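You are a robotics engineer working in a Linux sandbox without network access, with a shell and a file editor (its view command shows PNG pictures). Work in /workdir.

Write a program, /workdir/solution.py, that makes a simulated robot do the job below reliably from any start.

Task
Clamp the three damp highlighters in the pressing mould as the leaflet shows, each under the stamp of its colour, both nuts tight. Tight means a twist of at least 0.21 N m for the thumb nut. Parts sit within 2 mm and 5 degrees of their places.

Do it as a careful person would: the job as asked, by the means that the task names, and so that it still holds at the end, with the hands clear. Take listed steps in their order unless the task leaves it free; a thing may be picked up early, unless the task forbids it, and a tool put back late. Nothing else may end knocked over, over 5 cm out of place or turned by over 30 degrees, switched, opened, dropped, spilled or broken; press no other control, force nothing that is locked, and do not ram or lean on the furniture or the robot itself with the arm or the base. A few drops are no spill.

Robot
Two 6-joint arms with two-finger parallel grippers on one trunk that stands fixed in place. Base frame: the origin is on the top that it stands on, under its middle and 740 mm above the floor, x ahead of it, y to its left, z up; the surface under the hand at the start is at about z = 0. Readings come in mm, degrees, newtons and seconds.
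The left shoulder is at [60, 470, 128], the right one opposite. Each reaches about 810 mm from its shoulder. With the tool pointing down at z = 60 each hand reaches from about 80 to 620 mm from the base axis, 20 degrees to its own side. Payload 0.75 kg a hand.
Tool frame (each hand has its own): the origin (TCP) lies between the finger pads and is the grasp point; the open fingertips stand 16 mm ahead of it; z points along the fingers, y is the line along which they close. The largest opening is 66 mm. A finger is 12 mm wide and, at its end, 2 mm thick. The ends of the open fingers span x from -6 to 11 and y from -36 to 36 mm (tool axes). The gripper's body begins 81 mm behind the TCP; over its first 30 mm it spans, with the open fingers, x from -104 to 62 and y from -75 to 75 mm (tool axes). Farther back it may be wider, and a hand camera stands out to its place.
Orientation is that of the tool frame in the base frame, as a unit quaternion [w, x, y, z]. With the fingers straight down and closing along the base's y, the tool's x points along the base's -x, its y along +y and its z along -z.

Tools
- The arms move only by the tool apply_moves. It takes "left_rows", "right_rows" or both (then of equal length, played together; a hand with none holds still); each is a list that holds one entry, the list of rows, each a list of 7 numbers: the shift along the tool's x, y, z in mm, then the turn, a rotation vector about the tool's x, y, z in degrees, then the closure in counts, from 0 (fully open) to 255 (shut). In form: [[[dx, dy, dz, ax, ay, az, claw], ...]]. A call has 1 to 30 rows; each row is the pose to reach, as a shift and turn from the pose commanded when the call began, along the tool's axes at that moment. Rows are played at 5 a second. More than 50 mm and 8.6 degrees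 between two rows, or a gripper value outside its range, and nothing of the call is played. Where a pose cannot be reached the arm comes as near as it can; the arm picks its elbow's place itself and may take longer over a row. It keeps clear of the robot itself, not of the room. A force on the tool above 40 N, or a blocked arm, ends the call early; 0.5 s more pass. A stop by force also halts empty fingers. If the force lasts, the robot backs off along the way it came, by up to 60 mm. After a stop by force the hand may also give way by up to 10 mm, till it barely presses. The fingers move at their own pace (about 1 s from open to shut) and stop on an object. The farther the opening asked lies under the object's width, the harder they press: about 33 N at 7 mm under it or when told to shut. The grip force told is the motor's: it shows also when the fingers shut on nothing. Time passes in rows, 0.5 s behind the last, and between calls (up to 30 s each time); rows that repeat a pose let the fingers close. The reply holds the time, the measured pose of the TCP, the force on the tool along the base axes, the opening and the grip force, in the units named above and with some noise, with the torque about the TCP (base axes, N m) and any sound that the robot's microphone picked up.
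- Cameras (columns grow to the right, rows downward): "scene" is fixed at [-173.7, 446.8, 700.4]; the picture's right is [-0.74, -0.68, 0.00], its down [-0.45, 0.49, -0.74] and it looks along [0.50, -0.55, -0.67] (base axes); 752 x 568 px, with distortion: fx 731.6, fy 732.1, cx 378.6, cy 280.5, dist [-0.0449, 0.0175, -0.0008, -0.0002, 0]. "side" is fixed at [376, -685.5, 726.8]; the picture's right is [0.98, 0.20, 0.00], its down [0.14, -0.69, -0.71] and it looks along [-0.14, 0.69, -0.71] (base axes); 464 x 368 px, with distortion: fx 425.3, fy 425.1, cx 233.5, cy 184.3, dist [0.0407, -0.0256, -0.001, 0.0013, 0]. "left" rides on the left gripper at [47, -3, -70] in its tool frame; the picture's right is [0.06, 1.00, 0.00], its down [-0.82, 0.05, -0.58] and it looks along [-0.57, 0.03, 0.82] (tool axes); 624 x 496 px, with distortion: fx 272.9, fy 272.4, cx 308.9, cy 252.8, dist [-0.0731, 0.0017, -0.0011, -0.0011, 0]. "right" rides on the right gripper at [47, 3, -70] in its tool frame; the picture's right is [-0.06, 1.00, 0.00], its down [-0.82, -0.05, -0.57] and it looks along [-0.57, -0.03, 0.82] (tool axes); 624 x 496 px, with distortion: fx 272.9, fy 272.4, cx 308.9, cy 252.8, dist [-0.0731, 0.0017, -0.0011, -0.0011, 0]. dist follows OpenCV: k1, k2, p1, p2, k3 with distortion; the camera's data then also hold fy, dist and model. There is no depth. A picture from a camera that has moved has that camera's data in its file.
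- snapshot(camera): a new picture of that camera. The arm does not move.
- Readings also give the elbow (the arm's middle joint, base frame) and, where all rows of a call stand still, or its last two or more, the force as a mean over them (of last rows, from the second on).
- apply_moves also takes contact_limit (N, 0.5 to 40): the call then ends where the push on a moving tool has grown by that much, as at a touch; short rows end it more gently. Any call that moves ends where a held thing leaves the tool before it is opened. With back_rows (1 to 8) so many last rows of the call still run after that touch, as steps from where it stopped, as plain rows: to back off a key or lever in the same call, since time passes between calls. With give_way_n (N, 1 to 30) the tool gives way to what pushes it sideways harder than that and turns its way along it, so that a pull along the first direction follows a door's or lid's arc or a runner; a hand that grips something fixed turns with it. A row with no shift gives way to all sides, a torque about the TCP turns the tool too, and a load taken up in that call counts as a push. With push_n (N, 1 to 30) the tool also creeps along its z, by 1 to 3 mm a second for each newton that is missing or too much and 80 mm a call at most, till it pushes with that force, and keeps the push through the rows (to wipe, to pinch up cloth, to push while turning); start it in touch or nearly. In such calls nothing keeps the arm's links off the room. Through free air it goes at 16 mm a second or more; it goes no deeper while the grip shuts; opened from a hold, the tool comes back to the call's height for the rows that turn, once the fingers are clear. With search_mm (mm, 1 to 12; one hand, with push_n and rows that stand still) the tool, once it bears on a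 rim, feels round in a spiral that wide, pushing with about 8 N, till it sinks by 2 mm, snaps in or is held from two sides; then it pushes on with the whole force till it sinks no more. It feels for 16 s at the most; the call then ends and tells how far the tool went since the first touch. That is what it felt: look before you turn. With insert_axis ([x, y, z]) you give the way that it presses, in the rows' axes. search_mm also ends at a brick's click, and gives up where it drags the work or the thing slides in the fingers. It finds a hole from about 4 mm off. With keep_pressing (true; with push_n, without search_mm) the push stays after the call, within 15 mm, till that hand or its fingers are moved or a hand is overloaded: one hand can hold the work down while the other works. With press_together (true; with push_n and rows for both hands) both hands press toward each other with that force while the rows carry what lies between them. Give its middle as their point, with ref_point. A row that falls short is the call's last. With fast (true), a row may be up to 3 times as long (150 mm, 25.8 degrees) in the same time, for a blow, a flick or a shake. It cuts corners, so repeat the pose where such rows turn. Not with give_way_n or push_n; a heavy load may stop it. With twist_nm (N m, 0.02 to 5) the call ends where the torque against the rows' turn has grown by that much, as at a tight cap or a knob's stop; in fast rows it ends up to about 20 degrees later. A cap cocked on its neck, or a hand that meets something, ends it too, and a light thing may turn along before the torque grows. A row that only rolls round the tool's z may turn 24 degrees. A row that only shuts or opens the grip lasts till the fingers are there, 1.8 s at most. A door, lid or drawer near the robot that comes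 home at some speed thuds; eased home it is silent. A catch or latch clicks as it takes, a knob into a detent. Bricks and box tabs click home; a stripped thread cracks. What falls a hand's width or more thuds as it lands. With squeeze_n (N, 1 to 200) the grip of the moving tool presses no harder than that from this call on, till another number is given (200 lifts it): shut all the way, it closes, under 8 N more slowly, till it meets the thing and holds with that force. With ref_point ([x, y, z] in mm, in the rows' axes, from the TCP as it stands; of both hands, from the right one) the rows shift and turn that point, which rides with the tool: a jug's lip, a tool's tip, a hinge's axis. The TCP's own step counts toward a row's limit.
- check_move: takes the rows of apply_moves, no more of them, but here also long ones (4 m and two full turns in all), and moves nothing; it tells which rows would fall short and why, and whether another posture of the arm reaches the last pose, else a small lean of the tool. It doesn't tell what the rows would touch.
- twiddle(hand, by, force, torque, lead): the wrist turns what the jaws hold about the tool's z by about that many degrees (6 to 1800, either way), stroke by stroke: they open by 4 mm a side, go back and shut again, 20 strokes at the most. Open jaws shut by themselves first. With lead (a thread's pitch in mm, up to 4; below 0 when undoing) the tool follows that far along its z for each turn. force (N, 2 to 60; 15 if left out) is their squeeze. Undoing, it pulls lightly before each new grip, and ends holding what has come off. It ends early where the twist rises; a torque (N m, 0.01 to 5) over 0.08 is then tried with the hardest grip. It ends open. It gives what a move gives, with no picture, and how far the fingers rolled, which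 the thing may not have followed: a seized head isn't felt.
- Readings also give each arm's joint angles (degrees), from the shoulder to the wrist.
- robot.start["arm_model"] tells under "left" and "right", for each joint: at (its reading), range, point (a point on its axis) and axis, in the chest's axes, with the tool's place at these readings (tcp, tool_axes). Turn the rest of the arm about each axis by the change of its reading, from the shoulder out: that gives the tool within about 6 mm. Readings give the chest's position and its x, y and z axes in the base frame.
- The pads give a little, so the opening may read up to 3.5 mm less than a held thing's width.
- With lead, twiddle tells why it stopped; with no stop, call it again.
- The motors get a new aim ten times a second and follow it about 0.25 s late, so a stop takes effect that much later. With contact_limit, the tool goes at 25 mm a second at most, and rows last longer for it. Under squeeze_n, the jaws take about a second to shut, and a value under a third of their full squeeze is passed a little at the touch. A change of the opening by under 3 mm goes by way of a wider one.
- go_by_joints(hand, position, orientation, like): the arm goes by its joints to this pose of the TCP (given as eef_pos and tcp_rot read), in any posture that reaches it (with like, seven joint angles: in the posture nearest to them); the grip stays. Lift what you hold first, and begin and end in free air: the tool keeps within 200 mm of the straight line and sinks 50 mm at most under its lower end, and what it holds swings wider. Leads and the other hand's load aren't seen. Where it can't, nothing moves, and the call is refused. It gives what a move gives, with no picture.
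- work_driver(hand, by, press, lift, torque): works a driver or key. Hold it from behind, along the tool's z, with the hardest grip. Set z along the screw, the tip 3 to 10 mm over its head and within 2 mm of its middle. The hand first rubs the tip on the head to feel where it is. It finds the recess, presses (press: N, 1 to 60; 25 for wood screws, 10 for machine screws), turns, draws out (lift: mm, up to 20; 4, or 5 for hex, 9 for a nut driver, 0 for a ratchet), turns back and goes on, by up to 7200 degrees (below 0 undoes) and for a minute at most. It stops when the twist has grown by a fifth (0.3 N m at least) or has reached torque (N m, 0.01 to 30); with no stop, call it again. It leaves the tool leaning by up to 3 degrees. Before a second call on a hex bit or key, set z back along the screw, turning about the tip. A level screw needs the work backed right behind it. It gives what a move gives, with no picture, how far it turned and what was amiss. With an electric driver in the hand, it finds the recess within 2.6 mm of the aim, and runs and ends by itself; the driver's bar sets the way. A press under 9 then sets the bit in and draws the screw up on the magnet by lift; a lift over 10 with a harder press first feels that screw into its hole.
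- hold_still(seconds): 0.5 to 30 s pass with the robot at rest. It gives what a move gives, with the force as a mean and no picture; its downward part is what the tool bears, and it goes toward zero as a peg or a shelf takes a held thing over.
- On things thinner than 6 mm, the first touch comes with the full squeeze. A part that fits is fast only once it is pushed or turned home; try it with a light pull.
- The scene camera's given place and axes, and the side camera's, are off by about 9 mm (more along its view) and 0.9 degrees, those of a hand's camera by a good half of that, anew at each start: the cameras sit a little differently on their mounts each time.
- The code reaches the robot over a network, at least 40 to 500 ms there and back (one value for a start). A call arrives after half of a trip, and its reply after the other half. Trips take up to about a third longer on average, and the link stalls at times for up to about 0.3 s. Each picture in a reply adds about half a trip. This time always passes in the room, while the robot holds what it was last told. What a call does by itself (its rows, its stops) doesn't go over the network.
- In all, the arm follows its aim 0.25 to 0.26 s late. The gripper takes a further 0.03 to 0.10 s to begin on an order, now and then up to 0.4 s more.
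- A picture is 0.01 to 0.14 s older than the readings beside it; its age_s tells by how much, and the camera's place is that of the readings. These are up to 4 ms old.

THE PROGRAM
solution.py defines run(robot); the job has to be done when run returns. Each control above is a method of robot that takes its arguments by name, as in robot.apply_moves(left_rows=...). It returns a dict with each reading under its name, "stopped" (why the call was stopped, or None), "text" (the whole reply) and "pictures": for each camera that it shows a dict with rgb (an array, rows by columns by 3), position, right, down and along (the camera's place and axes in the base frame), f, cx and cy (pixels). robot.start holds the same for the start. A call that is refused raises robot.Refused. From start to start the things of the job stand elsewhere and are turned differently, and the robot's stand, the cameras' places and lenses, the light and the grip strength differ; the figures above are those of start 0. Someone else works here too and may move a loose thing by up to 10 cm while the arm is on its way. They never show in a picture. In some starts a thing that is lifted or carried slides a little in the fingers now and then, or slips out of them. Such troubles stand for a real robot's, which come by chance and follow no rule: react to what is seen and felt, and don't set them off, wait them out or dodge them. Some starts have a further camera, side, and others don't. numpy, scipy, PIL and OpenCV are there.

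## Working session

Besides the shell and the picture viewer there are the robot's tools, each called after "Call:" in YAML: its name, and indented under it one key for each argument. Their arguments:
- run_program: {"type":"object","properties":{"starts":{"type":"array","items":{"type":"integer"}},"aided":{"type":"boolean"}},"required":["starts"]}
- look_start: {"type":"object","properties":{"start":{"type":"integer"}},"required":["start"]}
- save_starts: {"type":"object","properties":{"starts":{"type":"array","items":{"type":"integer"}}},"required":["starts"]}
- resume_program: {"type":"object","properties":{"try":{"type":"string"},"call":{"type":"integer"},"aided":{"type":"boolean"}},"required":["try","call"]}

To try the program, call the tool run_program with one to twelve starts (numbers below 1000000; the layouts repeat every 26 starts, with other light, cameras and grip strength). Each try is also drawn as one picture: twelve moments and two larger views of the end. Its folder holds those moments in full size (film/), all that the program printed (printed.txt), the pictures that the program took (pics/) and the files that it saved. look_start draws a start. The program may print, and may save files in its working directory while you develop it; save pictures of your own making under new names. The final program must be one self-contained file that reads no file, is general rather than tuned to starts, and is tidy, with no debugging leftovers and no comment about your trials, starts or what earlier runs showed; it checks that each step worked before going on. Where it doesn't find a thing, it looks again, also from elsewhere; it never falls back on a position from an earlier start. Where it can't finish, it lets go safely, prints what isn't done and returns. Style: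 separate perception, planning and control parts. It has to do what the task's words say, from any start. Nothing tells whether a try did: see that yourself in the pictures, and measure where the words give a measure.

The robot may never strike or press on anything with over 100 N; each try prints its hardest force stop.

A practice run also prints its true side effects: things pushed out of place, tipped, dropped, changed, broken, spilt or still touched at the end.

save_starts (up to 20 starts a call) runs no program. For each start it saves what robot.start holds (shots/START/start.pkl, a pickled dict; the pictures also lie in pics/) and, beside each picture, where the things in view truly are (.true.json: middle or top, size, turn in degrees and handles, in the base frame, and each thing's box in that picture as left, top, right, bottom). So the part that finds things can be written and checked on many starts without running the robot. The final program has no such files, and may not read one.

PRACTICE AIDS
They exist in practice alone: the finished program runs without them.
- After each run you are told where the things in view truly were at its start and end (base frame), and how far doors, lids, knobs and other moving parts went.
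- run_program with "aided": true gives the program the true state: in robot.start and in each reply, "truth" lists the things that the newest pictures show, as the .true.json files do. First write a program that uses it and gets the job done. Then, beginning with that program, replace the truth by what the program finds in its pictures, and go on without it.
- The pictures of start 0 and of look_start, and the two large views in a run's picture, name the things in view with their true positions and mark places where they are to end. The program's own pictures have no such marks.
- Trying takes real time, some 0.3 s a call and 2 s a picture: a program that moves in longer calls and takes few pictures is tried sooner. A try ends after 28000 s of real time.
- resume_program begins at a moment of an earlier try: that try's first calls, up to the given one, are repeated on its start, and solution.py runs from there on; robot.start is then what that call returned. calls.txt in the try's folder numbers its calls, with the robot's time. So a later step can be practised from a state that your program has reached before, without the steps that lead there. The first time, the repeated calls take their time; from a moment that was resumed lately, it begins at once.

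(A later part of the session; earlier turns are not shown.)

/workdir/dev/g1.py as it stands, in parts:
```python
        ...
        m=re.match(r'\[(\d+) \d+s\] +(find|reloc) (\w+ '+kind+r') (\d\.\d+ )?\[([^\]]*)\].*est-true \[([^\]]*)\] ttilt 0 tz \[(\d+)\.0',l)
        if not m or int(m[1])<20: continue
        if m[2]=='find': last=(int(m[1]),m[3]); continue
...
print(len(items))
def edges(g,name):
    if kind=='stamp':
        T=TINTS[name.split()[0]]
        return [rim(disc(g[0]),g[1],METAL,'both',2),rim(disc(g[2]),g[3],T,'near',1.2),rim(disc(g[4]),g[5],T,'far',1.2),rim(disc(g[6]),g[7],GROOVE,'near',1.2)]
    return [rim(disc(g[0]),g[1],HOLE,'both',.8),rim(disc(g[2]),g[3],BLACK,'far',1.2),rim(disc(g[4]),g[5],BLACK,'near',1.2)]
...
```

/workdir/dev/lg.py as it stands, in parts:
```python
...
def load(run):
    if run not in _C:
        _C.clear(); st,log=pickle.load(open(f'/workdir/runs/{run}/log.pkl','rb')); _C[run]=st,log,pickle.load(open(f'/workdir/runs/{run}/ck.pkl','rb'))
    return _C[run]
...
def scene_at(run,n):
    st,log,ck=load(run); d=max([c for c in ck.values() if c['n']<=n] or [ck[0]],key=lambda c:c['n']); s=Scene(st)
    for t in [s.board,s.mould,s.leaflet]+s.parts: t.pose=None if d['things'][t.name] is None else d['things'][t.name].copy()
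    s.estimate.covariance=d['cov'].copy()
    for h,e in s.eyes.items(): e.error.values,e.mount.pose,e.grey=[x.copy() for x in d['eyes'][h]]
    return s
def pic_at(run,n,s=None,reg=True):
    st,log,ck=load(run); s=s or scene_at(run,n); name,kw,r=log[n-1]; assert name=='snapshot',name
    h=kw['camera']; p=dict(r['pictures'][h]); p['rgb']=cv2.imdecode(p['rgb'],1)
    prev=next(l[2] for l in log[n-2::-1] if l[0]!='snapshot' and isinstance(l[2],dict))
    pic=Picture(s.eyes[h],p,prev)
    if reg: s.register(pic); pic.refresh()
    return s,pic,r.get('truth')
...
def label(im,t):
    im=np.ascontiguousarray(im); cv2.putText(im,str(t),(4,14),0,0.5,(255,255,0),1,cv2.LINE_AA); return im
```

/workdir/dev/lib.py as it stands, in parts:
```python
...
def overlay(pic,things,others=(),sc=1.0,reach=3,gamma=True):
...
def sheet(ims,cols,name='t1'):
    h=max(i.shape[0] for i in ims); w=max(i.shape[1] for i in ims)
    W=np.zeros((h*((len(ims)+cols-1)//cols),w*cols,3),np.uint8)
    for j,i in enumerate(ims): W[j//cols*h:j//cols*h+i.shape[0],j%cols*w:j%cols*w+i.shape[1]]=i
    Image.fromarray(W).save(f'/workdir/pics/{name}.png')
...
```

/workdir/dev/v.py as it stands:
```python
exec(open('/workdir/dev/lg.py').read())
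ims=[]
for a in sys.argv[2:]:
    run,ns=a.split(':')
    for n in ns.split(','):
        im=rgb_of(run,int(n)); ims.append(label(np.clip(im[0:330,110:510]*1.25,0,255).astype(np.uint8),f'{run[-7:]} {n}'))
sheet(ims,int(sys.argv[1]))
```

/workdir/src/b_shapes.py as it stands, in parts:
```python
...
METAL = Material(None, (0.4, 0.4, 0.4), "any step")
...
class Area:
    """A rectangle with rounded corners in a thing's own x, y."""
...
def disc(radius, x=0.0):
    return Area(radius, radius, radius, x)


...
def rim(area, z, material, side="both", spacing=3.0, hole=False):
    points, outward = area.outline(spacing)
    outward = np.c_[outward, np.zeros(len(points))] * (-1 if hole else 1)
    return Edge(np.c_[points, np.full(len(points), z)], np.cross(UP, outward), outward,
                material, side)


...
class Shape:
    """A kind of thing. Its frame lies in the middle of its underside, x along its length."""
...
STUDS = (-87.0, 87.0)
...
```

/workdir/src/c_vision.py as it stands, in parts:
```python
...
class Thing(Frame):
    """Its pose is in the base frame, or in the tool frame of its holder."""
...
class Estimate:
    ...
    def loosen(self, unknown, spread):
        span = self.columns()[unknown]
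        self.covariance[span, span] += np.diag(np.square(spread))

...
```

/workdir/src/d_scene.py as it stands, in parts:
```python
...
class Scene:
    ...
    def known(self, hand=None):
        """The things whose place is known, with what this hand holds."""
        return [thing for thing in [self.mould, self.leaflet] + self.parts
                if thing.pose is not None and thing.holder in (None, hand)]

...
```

```bash
cd /workdir; head -28 runs/010_start4/printed.txt | cut -c1-190; head -24 runs/010_start4/trace.txt | cut -c1-170; python3 - <<'EOF'
import pickle
st,log=pickle.load(open('runs/010_start4/log.pkl','rb'))
for i,(n,kw,r) in enumerate(log):
    if n=='snapshot': print(i+1,[(x['name'][:5],x['centre'],x['tilt'],x['foot_top_z']) for x in r['truth'] if x['name'] in('clamp bar','thumb nut') and x['centre'][2]>50])
EOF
python3 dev/v.py 3 010_start4:24,33,101
```

```text
hover 416s [ 0.2 -0.   3.8] j6 -139.3 F [-2.1, -3.7, -1.3] Mz 0.04 w 28.9 19.1 None [([296.0, -97.0, 93.0], -52.0, 1), ([295.0, -10.0, 46.0], -90.0, 0)]
push-1 417s [-0.5  0.6  4.1] j6 -139.3 F [0.2, -0.1, 0.8] Mz 0.03 w 28.9 19.1 None []
push-3 418s [-0.1  0.2  2.6] j6 -139.4 F [1.4, -0.1, 3.9] Mz 0.02 w 28.9 19.7 None []
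push-5 420s [ 0.2 -0.   0.1] j6 -139.4 F [0.5, -0.5, 0.1] Mz -0.01 w 28.9 18.7 None []
push-7 421s [ 0.4 -0.2 -1.9] j6 -139.4 F [0.7, -0.2, 6.3] Mz -0.03 w 28.4 18.5 None [([295.0, -97.0, 87.0], -53.0, 0), ([295.0, -10.0, 46.0], -90.0, 0)]
turned 425s [-0.2 -0.3 -2.9] j6 148.7 F [-0.7, -0.9, 4.0] Mz 0.03 w 28.2 17.3 None []
open 427s [ 0.1 -0.1 -2.5] j6 148.8 F [-0.9, -1.6, -1.0] Mz -0.04 w 38.3 0.0 None [([295.0, -97.0, 86.0], 17.0, 0), ([295.0, -10.0, 46.0], -90.0, 0)]
turned 436s [ 0.   0.1 -2.3] j6 149.2 F [2.1, 2.2, 0.0] Mz 0.03 w 28.6 9.7 None []
open 438s [ 0.7 -0.1 -1.9] j6 149.1 F [-0.8, -2.1, -1.2] Mz -0.03 w 37.6 0.1 None [([295.0, -97.0, 85.0], 77.0, 0), ([295.0, -10.0, 46.0], -90.0, 0)]
turned 446s [ 0.   0.  -1.8] j6 148.9 F [-0.4, 1.9, -0.1] Mz 0.03 w 28.6 9.9 None []
open 448s [ 0.4 -0.1 -1.3] j6 148.8 F [0.0, -0.6, -0.1] Mz -0.01 w 37.6 0.0 None [([295.0, -97.0, 84.0], 136.0, 0), ([295.0, -10.0, 46.0], -90.0, 0)]
turned 456s [ 0.3  0.2 -1. ] j6 149.1 F [1.6, 0.6, -1.4] Mz 0.07 w 28.9 9.6 None []
open 458s [ 1.  -0.2 -0.7] j6 149.2 F [-1.8, -1.5, -1.8] Mz 0.01 w 37.6 0.0 None [([295.0, -97.0, 83.0], -164.0, 0), ([295.0, -10.0, 46.0], -90.0, 0)]
turned 467s [ 0.3  0.1 -0.7] j6 149.0 F [0.6, 1.3, 0.6] Mz 0.0 w 28.7 10.3 None []
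open 468s [ 0.6 -0.2 -0.4] j6 148.9 F [-0.9, -1.2, -1.7] Mz 0.01 w 37.7 0.1 None [([295.0, -97.0, 82.0], -104.0, 0), ([295.0, -10.0, 46.0], -90.0, 0)]
turned 478s [-0.2  0.2 -0.3] j6 149.5 F [1.4, 1.5, -0.2] Mz 0.04 w 28.6 10.3 None []
open 480s [ 0.6 -0.2 -0. ] j6 149.3 F [-2.1, -1.5, -1.9] Mz -0.02 w 37.5 0.1 None [([295.0, -97.0, 81.0], -44.0, 0), ([295.0, -10.0, 46.0], -90.0, 0)]
turned 488s [-0.5 -0.3  0.6] j6 149.3 F [0.6, -1.5, -1.3] Mz 0.05 w 28.4 9.9 None []
open 490s [-0.4 -0.6  0.4] j6 149.2 F [-0.7, -0.6, -1.7] Mz -0.01 w 37.5 0.0 None [([295.0, -97.0, 80.0], 16.0, 0), ([295.0, -10.0, 46.0], -90.0, 0)]
turned 498s [0.6 0.  0.6] j6 149.3 F [0.6, 1.4, 0.8] Mz 0.05 w 29.0 10.2 None []
open 500s [ 0.3 -0.9  1. ] j6 149.5 F [-1.7, -1.8, -2.4] Mz 0.0 w 37.8 0.0 None [([295.0, -97.0, 79.0], 75.0, 0), ([295.0, -10.0, 46.0], -90.0, 0)]
turned 507s [ 0.3 -0.1  1.5] j6 -33.8 F [1.1, 1.8, 1.3] Mz -0.08 w 28.3 10.1 stopped in row 7 (right hand): the torque grew by the amount asked; th []
fine 508s [-0.5 -0.2  1.6] j6 -27.1 F [2.4, 2.6, 3.1] Mz 0.09 w 28.4 10.2 None []
fine 509s [-0.5 -0.2  1.6] j6 -19.5 F [-0.9, -0.6, 0.7] Mz 0.1 w 28.4 9.8 None []
fine 511s [-0.4 -0.2  1.6] j6 -11.2 F [1.0, 0.6, -0.7] Mz 0.13 w 28.4 10.1 None []
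fine 512s [-0.6 -0.1  1.7] j6 -3.2 F [-0.1, 0.3, -0.3] Mz 0.02 w 28.4 10.5 None [([295.0, -97.0, 78.0], -72.0, 0), ([295.0, -10.0, 46.0], -90.0, 0)]
fine 513s [-0.5 -0.1  1.6] j6 4.6 F [0.9, 1.2, 2.3] Mz 0.11 w 28.4 9.3 None []
fine 514s [-0.4 -0.1  1.6] j6 12.7 F [2.1, 1.4, 2.7] Mz 0.14 w 28.4 9.7 None []
[261 390s]    move right 14 [ 214.7 -280.3   72.6] err [-0.3 -0.4 -1.  -0.3  0.  -0.1] F [-0.2, 0.3, 2.3]
[262 390s]  reloc first nut 0.98 [ 215.3 -279.8    7.9] yaw -0.0 tilt [-0.3 -0.3] in mould [271.2 -84.9  -0.2] | est-true [ 5.2  1.2 -0.6] ttilt 0 tz [8.0, 25.0]
[263 393s]    move right 8 [ 215.2 -279.9   45.4] err [-0.2 -0.5 -0.6  0.2  0.2 -0.3] F [0.6, 0.4, 2.9]
[264 394s]    move right 1 [ 215.2 -279.9   42.4] err [-0.2  0.  -0.2 -0.2 -0.1  0.2] F [0.4, -0.1, 2.6]
[265 396s]    move right 5 [ 215.2 -279.9   27.4] err [-0.1  0.1  0.4 -0.   0.   0.1] F [-0.2, 0.8, 2.2]
[268 399s]    move right 3 [ 215.1 -279.7   41.8] err [-0.3 -0.2 -0.1  0.   0.   0. ] F [0.5, 0.8, -3.7]
[269 399s] inhand [ -0.2  -0.2 -19.5] yaw -0.1 tilt [0.1 0.3] | est-true [5.1 1.2 0.8] ttilt 0 tz [22.0, 39.0]
[271 409s]    move right 30 [299.2 -95.4 115.5] err [ 0.5  0.2  0.8  0.  -0.3  0.1] F [0.4, -0.4, 1.3]
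[272 409s] inhand [  0.   -0.2 -19.6] yaw -0.1 tilt [0.1 0.4] | est-true [3.3 1.5 0.5] ttilt 1 tz [96.0, 114.0] [  57.6   19.    86.    -1.    76.3 -139.9]
[273 410s]    move right 2 [299.3 -95.4 110.7] err [-0.5  0.8  0.4 -0.1 -0.1  0.2] F [0.2, 0.6, 1.7]
[274 411s]    move right 1 [299.2 -95.4 108.2] err [-0.6  0.6 -0.2  0.2  0.1  0.2] F [-0.2, 0.2, 1.6]
[275 412s]    move right 1 [299.2 -95.4 106.7] err [ 0.5 -0.4 -0.2 -0.  -0.2 -0.3] F [1.0, 1.4, 2.0]
[276 413s]    move right 1 [299.2 -95.4 105.7] err [-0.1  0.5 -0.4  0.1  0.1  0.1] F [0.7, 1.2, 0.8]
[277 414s]    move right 1 [299.2 -95.4 105.2] err [-0.5  0.3 -0.8  0.   0.1  0.1] F [-0.5, -0.1, 0.1]
[278 415s]    move right 1 [299.2 -95.4 104.7] err [-0.  -1.1 -1.3 -0.4  0.1 -0.4] F [-0.2, -2.1, 0.2]
[279 416s]    move right 1 [299.2 -95.3 104.7] err [-0.1  0.2 -0.9 -0.1 -0.1 -0.1] F [-2.1, -3.7, -1.3]
[281 417s]    move right 1 [299.2 -95.3 102.7] err [ 0.5  0.7  1.5  0.1 -0.1 -0.1] F [0.2, -0.1, 0.8]
[282 418s]    move right 3 [299.2 -95.3 100.7] err [ 0.1  0.3  2.   0.1 -0.2  0. ] F [1.4, -0.1, 3.9]
[283 420s]    move right 3 [299.2 -95.3  98.7] err [-0.1 -0.   1.5  0.  -0.   0. ] F [0.5, -0.5, 0.1]
[284 421s]    move right 3 [299.2 -95.3  96.7] err [-0.3 -0.3  1.8 -0.  -0.   0. ] F [0.7, -0.2, 6.3]
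[334 505s] reply apply_moves stopped in row 7 (right hand): the torque grew by the amount asked; the commanded pose is now the measured one | stopped in row 7 (right hand
[359 530s]    move right 5 [299.3 -95.4 131.9] err [ 0.3  1.2  9.2  1.2 -0.7  0.8] F [0.1, 1.2, -2.5]
[360 530s] cpu 4.83
3 [('clamp', [295.0, -10.0, 66.0], 0, [61.0, 71.0])]
10 [('clamp', [295.0, -10.0, 66.0], 0, [61.0, 71.0])]
13 [('clamp', [295.0, -10.0, 66.0], 0, [61.0, 71.0]), ('thumb', [296.0, -97.0, 105.0], 1, [96.0, 114.0])]
21 [('clamp', [295.0, -10.0, 66.0], 0, [61.0, 71.0]), ('thumb', [296.0, -97.0, 93.0], 1, [84.0, 101.0])]
26 [('clamp', [295.0, -10.0, 66.0], 0, [61.0, 71.0]), ('thumb', [295.0, -97.0, 87.0], 0, [78.0, 95.0])]
30 [('clamp', [295.0, -10.0, 66.0], 0, [61.0, 71.0]), ('thumb', [295.0, -97.0, 86.0], 0, [77.0, 94.0])]
36 [('clamp', [295.0, -10.0, 66.0], 0, [61.0, 71.0]), ('thumb', [295.0, -97.0, 85.0], 0, [76.0, 93.0])]
42 [('clamp', [295.0, -10.0, 66.0], 0, [61.0, 71.0]), ('thumb', [295.0, -97.0, 84.0], 0, [75.0, 92.0])]
48 [('clamp', [295.0, -10.0, 66.0], 0, [61.0, 71.0]), ('thumb', [295.0, -97.0, 83.0], 0, [74.0, 91.0])]
54 [('clamp', [295.0, -10.0, 66.0], 0, [61.0, 71.0]), ('thumb', [295.0, -97.0, 82.0], 0, [73.0, 90.0])]
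60 [('clamp', [295.0, -10.0, 66.0], 0, [61.0, 71.0]), ('thumb', [295.0, -97.0, 81.0], 0, [72.0, 89.0])]
66 [('clamp', [295.0, -10.0, 67.0], 0, [61.0, 72.0]), ('thumb', [295.0, -97.0, 80.0], 0, [71.0, 88.0])]
72 [('clamp', [295.0, -10.0, 71.0], 4, [59.0, 83.0]), ('thumb', [295.0, -97.0, 79.0], 0, [70.0, 87.0])]
80 [('clamp', [295.0, -10.0, 73.0], 6, [58.0, 87.0]), ('thumb', [295.0, -97.0, 78.0], 0, [70.0, 87.0])]
85 [('clamp', [295.0, -10.0, 73.0], 6, [57.0, 89.0]), ('thumb', [295.0, -97.0, 78.0], 0, [70.0, 87.0])]
92 [('clamp', [295.0, -10.0, 73.0], 7, [57.0, 90.0]), ('thumb', [295.0, -97.0, 78.0], 0, [69.0, 86.0])]
97 [('clamp', [295.0, -10.0, 74.0], 7, [57.0, 91.0]), ('thumb', [295.0, -97.0, 78.0], 0, [69.0, 86.0])]
101 [('clamp', [295.0, -10.0, 74.0], 7, [57.0, 91.0]), ('thumb', [295.0, -97.0, 78.0], 0, [69.0, 86.0])]Traceback (most recent call last):
  File "/workdir/dev/v.py", line 6, in <module>
    im=rgb_of(run,int(n)); ims.append(label(np.clip(im[0:330,110:510]*1.25,0,255).astype(np.uint8),f'{run[-7:]} {n}'))
  File "<string>", line 8, in rgb_of
IndexError: list index out of range
```

```bash
cd /workdir; sed -e "s/^def edges(g,name):/def edges(g,name):\n    if kind=='pan': return [rim(disc(g[0]),g[1],TINTS[name.split()[0]],'near',2),rim(disc(g[2]),g[3],TINTS[name.split()[0]],'far',2)]/" -e "s/^g=np.array(\(.*\),float)/g=np.array([21.25,8,21.25,8] if kind=='pan' else \1,float)/" -e "s/int(m\[1\])<20/int(m[1])<15/" dev/g1.py > dev/g2.py; python3 dev/g2.py pan 0.1 2>/dev/null | tail -1; python3 dev/g2.py pan 1e6 2>/dev/null| tail -1
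cat > dev/g3.py <<'EOF'
exec(open('/workdir/dev/lg.py').read())
ims=[]
for run,n in [('009_start4',96),('009_start4',252),('009_start4',298),('009_start5',225),('009_start5',253),('009_start3',110)]:
    s=scene_at(run,n); s.estimate.loosen(s.mould,(1,1,0,0,0,.3)); s,p,_=pic_at(run,n,s)
    t=Thing('m',Shape(Area(105,42),76,s.mould.shape.edges+[rim(Area(105,42),16.4,METAL,'near',6)]+[rim(disc(3.6,x),76,METAL,'both',1) for x in STUDS],[],[]),s.mould.pose)
    ims.append(label(overlay(p,[t],s.known(),1.0)[:340],n))
sheet(ims,2)
EOF
python3 dev/g3.py
```

```text
[21.51  8.36 21.5   7.9 ] [(0.19, 716), (0.19, 1294)]
[21.48  8.   21.51  7.81] [(0.19, 716), (0.19, 1294)]
```

View /workdir/pics/t1.png

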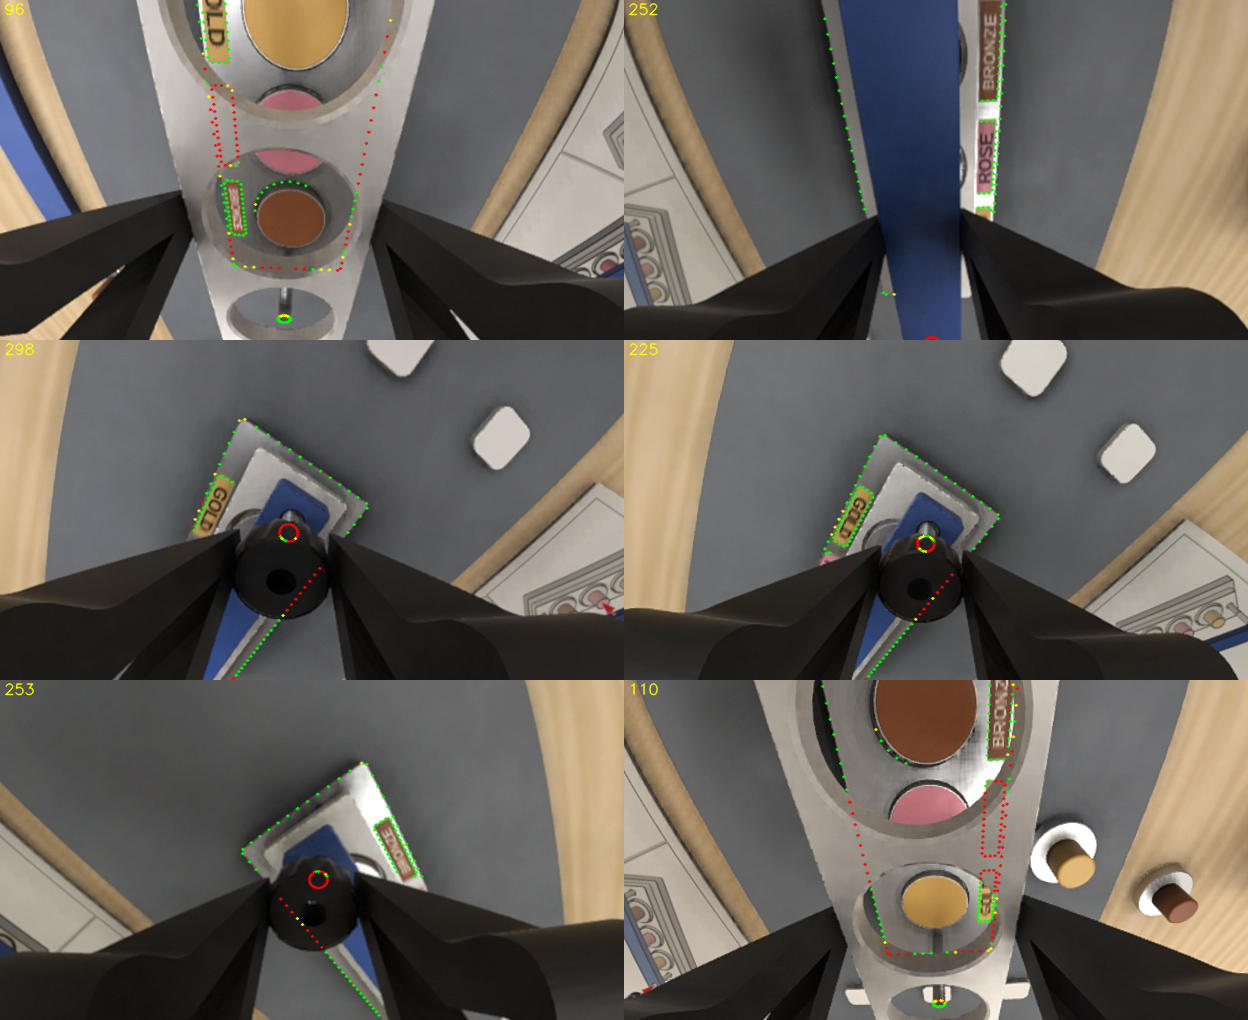

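```bash
cd /workdir; ls; wc -l src/*.py dev/hooks.py; cat build.sh; cat src/a_geom.py src/b_shapes.py
```

```text
build.sh
dev
mont.py
pics
runs
shots
show.py
solution.py
src
start0
  151 src/a_geom.py
  281 src/b_shapes.py
  342 src/c_vision.py
  159 src/d_scene.py
  216 src/e_plan.py
  193 src/f_control.py
  166 src/g_job.py
   85 dev/hooks.py
 1593 total
#!/bin/bash
cd /workdir
if [ "$1" = final ]; then cat src/*.py > solution.py; else cat src/*.py dev/hooks.py $1 > solution.py; fi
python3 -c "import ast;ast.parse(open('/workdir/solution.py').read())" && wc -l solution.py
"""Clamps three highlighter pans in the pressing mould.

Order of work, as on the leaflet: pans, guide plate, stamps, clamp bar, thumb nuts.
Lengths are in millimetres and angles in degrees; a pose is a 4 x 4 matrix.
"""
import itertools
from dataclasses import dataclass

import cv2
import numpy as np
from scipy import ndimage
from scipy.linalg import block_diag
from scipy.spatial import cKDTree

# --------------------------------------------------------------------------------------
# Geometry
# --------------------------------------------------------------------------------------

RAD = np.pi / 180
UP = np.array([0.0, 0.0, 1.0])


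def unit(v):
    return v / np.maximum(np.linalg.norm(v, axis=-1, keepdims=True), 1e-12)


def wrap(angle, period=360.0):
    return (angle + period / 2) % period - period / 2


def rotation(vector):
    """The matrix of a rotation vector."""
    return cv2.Rodrigues(np.asarray(vector, float) * RAD)[0]


def rotation_vector(matrix):
    half = np.array([matrix[2, 1] - matrix[1, 2], matrix[0, 2] - matrix[2, 0],
                     matrix[1, 0] - matrix[0, 1]]) / 2
    cosine = (np.trace(matrix) - 1) / 2
    if cosine < -0.99:
        return cv2.Rodrigues(np.ascontiguousarray(matrix))[0].ravel() / RAD
    return unit(half) * np.arctan2(np.linalg.norm(half), cosine) / RAD


def pose(position=(0, 0, 0), turn=(0, 0, 0)):
    """A pose from a position and a rotation vector or matrix."""
    result = np.eye(4)
    result[:3, :3] = turn if np.ndim(turn) == 2 else rotation(turn)
    result[:3, 3] = position
    return result


def level_pose(x, y, z, yaw=0.0):
    return pose((x, y, z), (0, 0, yaw))


def quaternion_pose(position, quaternion):
    w, axis = quaternion[0], np.array(quaternion[1:], float)
    return pose(position, unit(axis) * 2 * np.arctan2(np.linalg.norm(axis), w) / RAD)


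def inverse(frame):
    return pose(-frame[:3, :3].T @ frame[:3, 3], frame[:3, :3].T)


def transform(frame, points):
    return np.asarray(points, float) @ frame[:3, :3].T + frame[:3, 3]


def nudged(frame, change):
    """The pose shifted by change[:3] and turned about its origin by change[3:] (outer axes)."""
    return pose(frame[:3, 3] + change[:3], rotation(change[3:]) @ frame[:3, :3])


def shifted(frame, x=0.0, y=0.0, z=0.0):
    return pose((x, y, z)) @ frame


def difference(goal, frame):
    """The change for which nudged(frame, change) is the goal."""
    return np.r_[goal[:3, 3] - frame[:3, 3], rotation_vector(goal[:3, :3] @ frame[:3, :3].T)]


def yaw_of(frame):
    return np.arctan2(frame[1, 0], frame[0, 0]) / RAD


def tilt_of(frame):
    return np.arccos(np.clip(frame[2, 2], -1, 1)) / RAD


def distance(first, second):
    return float(np.linalg.norm(first[:3, 3] - second[:3, 3]))


def box_corners(low, high):
    return np.array(list(itertools.product(*zip(low, high))), float)


class Kinematics:
    """The chain of one arm, as the motors' readings describe it."""

    def __init__(self, start, hand):
        model = start["arm_model"][hand]
        chest = pose(start["chest position"], np.array(start["chest axes"], float).T)
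        self.used = [j for j, axis in enumerate(model["axis"]) if any(axis)]
        self.home = np.array(model["at"], float)[self.used]
        self.limits = np.array(model["range"], float)[self.used]
        self.axes = unit(np.array(model["axis"], float)[self.used]) @ chest[:3, :3].T
        self.points = transform(chest, np.array(model["point"], float)[self.used])
        left, _, right = np.linalg.svd(np.array(model["tool_axes"], float).T)
        self.tool = chest @ pose(model["tcp"], left @ right)
        self.shoulder, elbow, wrist = self.points[[1, 2, 4]]
        self.length = np.linalg.norm(elbow - self.shoulder) + np.linalg.norm(wrist - elbow)
        self.wrist_in_tool = transform(inverse(self.tool), wrist)

    def chain(self, joints):
        """The tool's pose, and a point on each joint's axis with its direction."""
        turn, shift = np.eye(3), np.zeros(3)
        points, axes = np.empty((6, 3)), np.empty((6, 3))
        for j, (axis, point) in enumerate(zip(self.axes, self.points)):
            points[j], axes[j] = turn @ point + shift, turn @ axis
            turn = turn @ rotation(axis * (joints[j] - self.home[j]))
            shift = points[j] - turn @ point
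        return pose(shift, turn) @ self.tool, points, axes

    def forward(self, joints):
        return self.chain(joints)[0]

    def jacobian(self, joints):
        tool, points, axes = self.chain(joints)
        return tool, np.vstack([np.cross(axes, tool[:3, 3] - points).T * RAD, axes.T])

    def solve(self, goal, joints):
        """The joints near the given ones that bring the tool to the goal."""
        joints = np.array(joints, float)
        for _ in range(40):
            tool, jacobian = self.jacobian(joints)
            error = difference(goal, tool)
            step = np.linalg.solve(jacobian.T @ jacobian + 1e-4 * np.eye(6), jacobian.T @ error)
            largest = np.abs(step).max()
            joints += step * min(1.0, 20.0 / max(largest, 1e-9))
            if largest < 1e-3:
                break
        return joints

    def spare_reach(self, tool):
        """By how much the arm is short of being stretched straight at this tool pose."""
        return self.length - np.linalg.norm(transform(tool, self.wrist_in_tool) - self.shoulder)



# --------------------------------------------------------------------------------------
# What the things look like
# --------------------------------------------------------------------------------------


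def ramp(values, zero, one):
    return np.clip((values - zero) / (one - zero), 0, 1)


def brightest(colours):
    return np.maximum(np.maximum(colours[..., 0], colours[..., 1]), colours[..., 2])


def hue(colours):
    """Red over green and green over blue, as logarithms; the grey board has (0, 0)."""
    logs = np.log(colours + 0.04)
    return logs[..., 0] - logs[..., 1], logs[..., 1] - logs[..., 2]


def tint(angle, tolerance, faint, full):
    """A colour by its direction from grey; glare may wash it out down to faint."""
    def likeness(colours):
        red, yellow = hue(colours)
        return (ramp(np.abs(np.arctan2(yellow, red) / RAD - angle), tolerance + 5, tolerance - 3)
                * ramp(np.hypot(red, yellow), faint, full) * ramp(brightest(colours), 0.25, 0.45))
    return likeness


def greyness(colours):
    return ramp(np.hypot(*hue(colours)), 0.22, 0.12)


def whiteness(colours):
    return greyness(colours) * ramp(colours[..., 2], 1.25, 1.7)


def darkness(colours):
    return ramp(brightest(colours), 0.9, 0.5)


def gloom(colours):
    return ramp(np.log(brightest(colours) + 0.02), -0.3, -1.8)


def blueness(colours):
    return ramp(sum(hue(colours)), -0.18, -0.4) * ramp(colours[..., 2], 0.4, 0.7)


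@dataclass(frozen=True, eq=False)
class Material:
    """likeness tells it from afar; contrast mixes r, g, b so that it is higher inside."""
    likeness: object
    contrast: tuple
    profile: str = "step"


GREY = Material(greyness, (-1.5, 0, 1.5))
WHITE = Material(whiteness, (0, 0, 1))
BLACK = Material(darkness, (-0.6, -0.6, -0.6))
HOLE = Material(gloom, (-1, -1, -1))
BLUE = Material(blueness, (-1.4, 0, 1.4))
TINTS = {"gold": Material(tint(68, 9, 0.38, 0.52), (1, 0, -1)),
         "rose": Material(tint(-8, 16, 0.12, 0.26), (1.2, -1.2, 0)),
         "bronze": Material(tint(39, 12, 0.17, 0.32), (1.9, -2.1, 0.2))}
LIT = Material(None, (0.4, 0.4, 0.6))
METAL = Material(None, (0.4, 0.4, 0.4), "any step")
GROOVE = Material(None, (0.4, 0.4, 0.4), "line")


@dataclass(frozen=True)
class Area:
    """A rectangle with rounded corners in a thing's own x, y."""
    half_x: float
    half_y: float
    corner: float = 0.0
    x: float = 0.0
    y: float = 0.0

    def distance(self, points):
        """Negative inside."""
        along = np.abs(points[..., 0] - self.x) - self.half_x + self.corner
        across = np.abs(points[..., 1] - self.y) - self.half_y + self.corner
        return (np.hypot(np.maximum(along, 0), np.maximum(across, 0))
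                + np.minimum(np.maximum(along, across), 0) - self.corner)

    def outline(self, spacing):
        """Points round it and the outward directions there; corners are left out."""
        if self.corner == self.half_x == self.half_y:
            angles = np.linspace(0, 2 * np.pi, max(16, int(6.3 * self.corner / spacing)), False)
            outward = np.c_[np.cos(angles), np.sin(angles)]
            return self.corner * outward + (self.x, self.y), outward
        points, outward = [], []
        half = np.array([self.half_x, self.half_y])
        for normal in np.array([(1, 0), (0, 1), (-1, 0), (0, -1)]):
            along = normal[::-1]
            length = abs(half @ along) - self.corner - 2
            for step in np.linspace(-length, length, max(3, int(2 * length / spacing))):
                points.append(half * normal + step * along + (self.x, self.y))
                outward.append(normal)
        return np.array(points), np.array(outward, float)


def disc(radius, x=0.0):
    return Area(radius, radius, radius, x)


@dataclass
class Edge:
    """Points of an edge; side says on which side of the thing it shows (near, far, both)."""
    points: np.ndarray
    tangents: np.ndarray
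    outward: np.ndarray
    material: Material
    side: str = "both"


def rim(area, z, material, side="both", spacing=3.0, hole=False):
    points, outward = area.outline(spacing)
    outward = np.c_[outward, np.zeros(len(points))] * (-1 if hole else 1)
    return Edge(np.c_[points, np.full(len(points), z)], np.cross(UP, outward), outward,
                material, side)


def silhouette(area, low, high, material, spacing=3.0):
    return [rim(area, high, material, "far", spacing), rim(area, low, material, "near", spacing)]


def block_edges(area, low, high, material, spacing=3.0):
    """A block's outline finds it; its top's rim, lit better than its walls, tells its place."""
    return [rim(area, high, material, "far", spacing), rim(area, high, LIT, "near", spacing),
            rim(area, low, Material(material.likeness, None), "near", spacing)]


def straight(start, end, outward, count, material):
    start, end = np.array(start, float), np.array(end, float)
    return Edge(np.linspace(start, end, count), np.tile(unit(end - start), (count, 1)),
                np.tile(np.array(outward, float), (count, 1)), material)


@dataclass
class Patch:
    """The band between two distances from an area's outline, where a material is (or is not)."""
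    area: Area
    z: float
    material: Material
    weight: float = 1.0
    band: tuple = (-1e3, -1.5)


@dataclass
class Shape:
    """A kind of thing. Its frame lies in the middle of its underside, x along its length."""
    footprint: Area
    height: float
    edges: list
    patches: list
    solids: list
    yaws: tuple = (0,)   # the turns in which it is searched for


BOARD_TOP = 8.0
MOULD_TOP = 16.4
POCKET_FLOOR = 14.0
STUD_TOP = 76.0
STUDS = (-87.0, 87.0)
POCKETS = {"gold": -52.0, "rose": 0.0, "bronze": 52.0}
LEAFLET_LEAN = np.tan(27 * RAD)


def board_shape():
    area = Area(280, 140, 14)
    return Shape(area, BOARD_TOP, silhouette(area, 0, BOARD_TOP, GREY, 9.0),
                 [Patch(area, BOARD_TOP, GREY, 1, (-45, 0)), Patch(area, 0, GREY, -1, (0, 35))],
                 [], range(0, 180, 5))


def mould_shape():
    area = Area(105, 42)
    edges, patches = [rim(area, MOULD_TOP, METAL, "far", 6.0)], []
    for colour, x in POCKETS.items():
        label = Area(21, 5, 0, x, -35)
        edges += [rim(label, MOULD_TOP, TINTS[colour]),
                  rim(disc(22.4, x), MOULD_TOP, GROOVE, spacing=5.0, hole=True)]
        patches += [Patch(label, MOULD_TOP, TINTS[colour], 1 / 3, (-1e3, 0)),
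                    Patch(label, MOULD_TOP, TINTS[colour], -1 / 3, (4, 10))]
    solids = [(area, 0, MOULD_TOP)] + [(disc(4, x), MOULD_TOP, STUD_TOP) for x in STUDS]
    return Shape(area, STUD_TOP, edges, patches, solids, range(0, 360, 5))


def pan_shape(colour):
    area, powder, material = disc(22), disc(21.25), TINTS[colour]
    return Shape(area, 8, [rim(powder, 8, material, spacing=2.0)],
                 [Patch(powder, 8, material), Patch(powder, 8, material, -1, (3, 9))],
                 [(area, 0, 8)])


def stamp_shape(colour):
    area, knob, material = disc(21), disc(10.65), TINTS[colour]
    edges = [rim(knob, 32, material, "far", 1.5), rim(knob, 10.3, material, "near", 1.5),
             rim(area, 9.8, METAL)]
    return Shape(area, 32, edges,
                 [Patch(knob, 32, material, 0.5), Patch(knob, 20, material, 0.5),
                  Patch(knob, 20, material, -1, (7, 14))],
                 [(area, 0, 10), (knob, 10, 32)])


def plate_shape():
    area, wells = Area(99, 28), [disc(22.87, x) for x in POCKETS.values()]
    holes = wells + [disc(4.87, x) for x in STUDS]
    edges = [rim(area, 12, WHITE, "far", 4.0), rim(area, 12, LIT, "near", 4.0)]
    edges += [rim(hole, 12, WHITE, "far", hole=True) for hole in holes]
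    patches = [Patch(area, 12, WHITE, 0.5, (-6, -1)), Patch(area, 12, WHITE, -0.4, (5, 14))]
    for well in wells:
        patches += [Patch(well, 12, WHITE, 0.5 / 3, (1, 5)),
                    Patch(well, 12, WHITE, -0.6 / 3, (-1e3, -6))]
    return Shape(area, 12, edges, patches, [(area, 0, 12)], range(0, 180, 5))


def bar_shape():
    area = Area(99, 13)
    edges = block_edges(area, 0, 10, BLUE, 4.0)
    edges += [rim(disc(4.5, x), 10, BLUE, "far", hole=True) for x in STUDS]
    patches = [Patch(area, 10, BLUE), Patch(area, 5, BLUE, -0.7, (6, 14))]
    patches += [Patch(disc(8, x), 5, BLUE, -0.3, (-1e3, 0)) for x in (-112, 112)]
    return Shape(area, 10, edges, patches, [(area, 0, 10)], range(0, 180, 5))


def nut_shape():
    area, hole = disc(14.35), disc(4.27)
    edges = [rim(area, 16.6, BLACK, "far", 2.0), rim(hole, 17, HOLE, spacing=0.8),
             rim(disc(14.1), 5.2, Material(None, BLACK.contrast), "near", 3.0)]
    return Shape(area, 17, edges,
                 [Patch(area, 17, BLACK, 0.4), Patch(area, 8, BLACK, 0.3),
                  Patch(area, 8, BLACK, -0.7, (7, 14)),
                  Patch(hole, 17, HOLE, 1, (-1e3, -1)), Patch(hole, 17, HOLE, -1, (2, 8))],
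                 [(area, 0, 17)])


def leaflet_shape():
    """It leans back from its front edge, which is its x axis."""
    def at(x, z):
        return x, LEAFLET_LEAN * z, z

    edges = [straight(at(-200, 2), at(200, 2), (0, -1, 0), 50, WHITE)]
    edges += [straight(at(x, 8), at(x, 150), (x / 210, 0, 0), 20, WHITE) for x in (-210, 210)]
    patches = [Patch(Area(210, 8, 0, 0, -12), 0, WHITE, -0.5, (-1e3, 0))]
    for z in (12, 60):
        patches += [Patch(Area(210, 6, 0, 0, at(0, z)[1]), z, WHITE, 0.5, (-1e3, 0))]
        patches += [Patch(Area(15, 6, 0, x, at(0, z)[1]), z, WHITE, -0.12, (-1e3, 0))
                    for x in (-228, 228)]
    solids = [(Area(210, 100 - at(0, z)[1] / 2, 0, 0, 100 + at(0, z)[1] / 2), z, z + 14)
              for z in range(0, 265, 14)]
    return Shape(Area(210, 5), 265, edges, patches, solids, range(-120, -59, 2))


def pedestal_shape():
    return Shape(disc(19), 7, [], [], [(disc(19), 0, 7)])


def post_shape():
    return Shape(disc(52), 700, [], [], [(disc(52), 0, 45), (disc(42), 45, 100),
                                         (disc(25), 100, 700)])


def foot_shape():
    return Shape(disc(112), 130, [], [], [(disc(112), 0, 30), (disc(70), 30, 130)])


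FINGERTIP = np.array([4.0, 0.0, 16.0])
FINGER_HULL = np.array([(9.4, -0.3, 16), (-1, -0.3, 16), (25, 4, -40), (25, 27, -40),
                        (27, 45, -58), (-29, 6, -70), (-29, 60, -70)])


def finger_shape(side):
    """The outer, inner and end edge of a finger in the tool's axes, with its pad at y = 0."""
    lines = [((9.80, 0.60, 14), (15.83, 13.74, -16), (1, 0, 1), 24),
             ((-1.93, 0.01, 13), (-15.58, 3.46, -29), (0, -1, 0), 24),
             ((7.40, -0.19, 16), (1.05, -0.23, 16), (0, -1, 0), 8)]
    edges = [straight(*np.array(line[:3]) * (1, side, 1), line[3], BLACK) for line in lines]
    return Shape(Area(6, 1), 0, edges, [], [])
```

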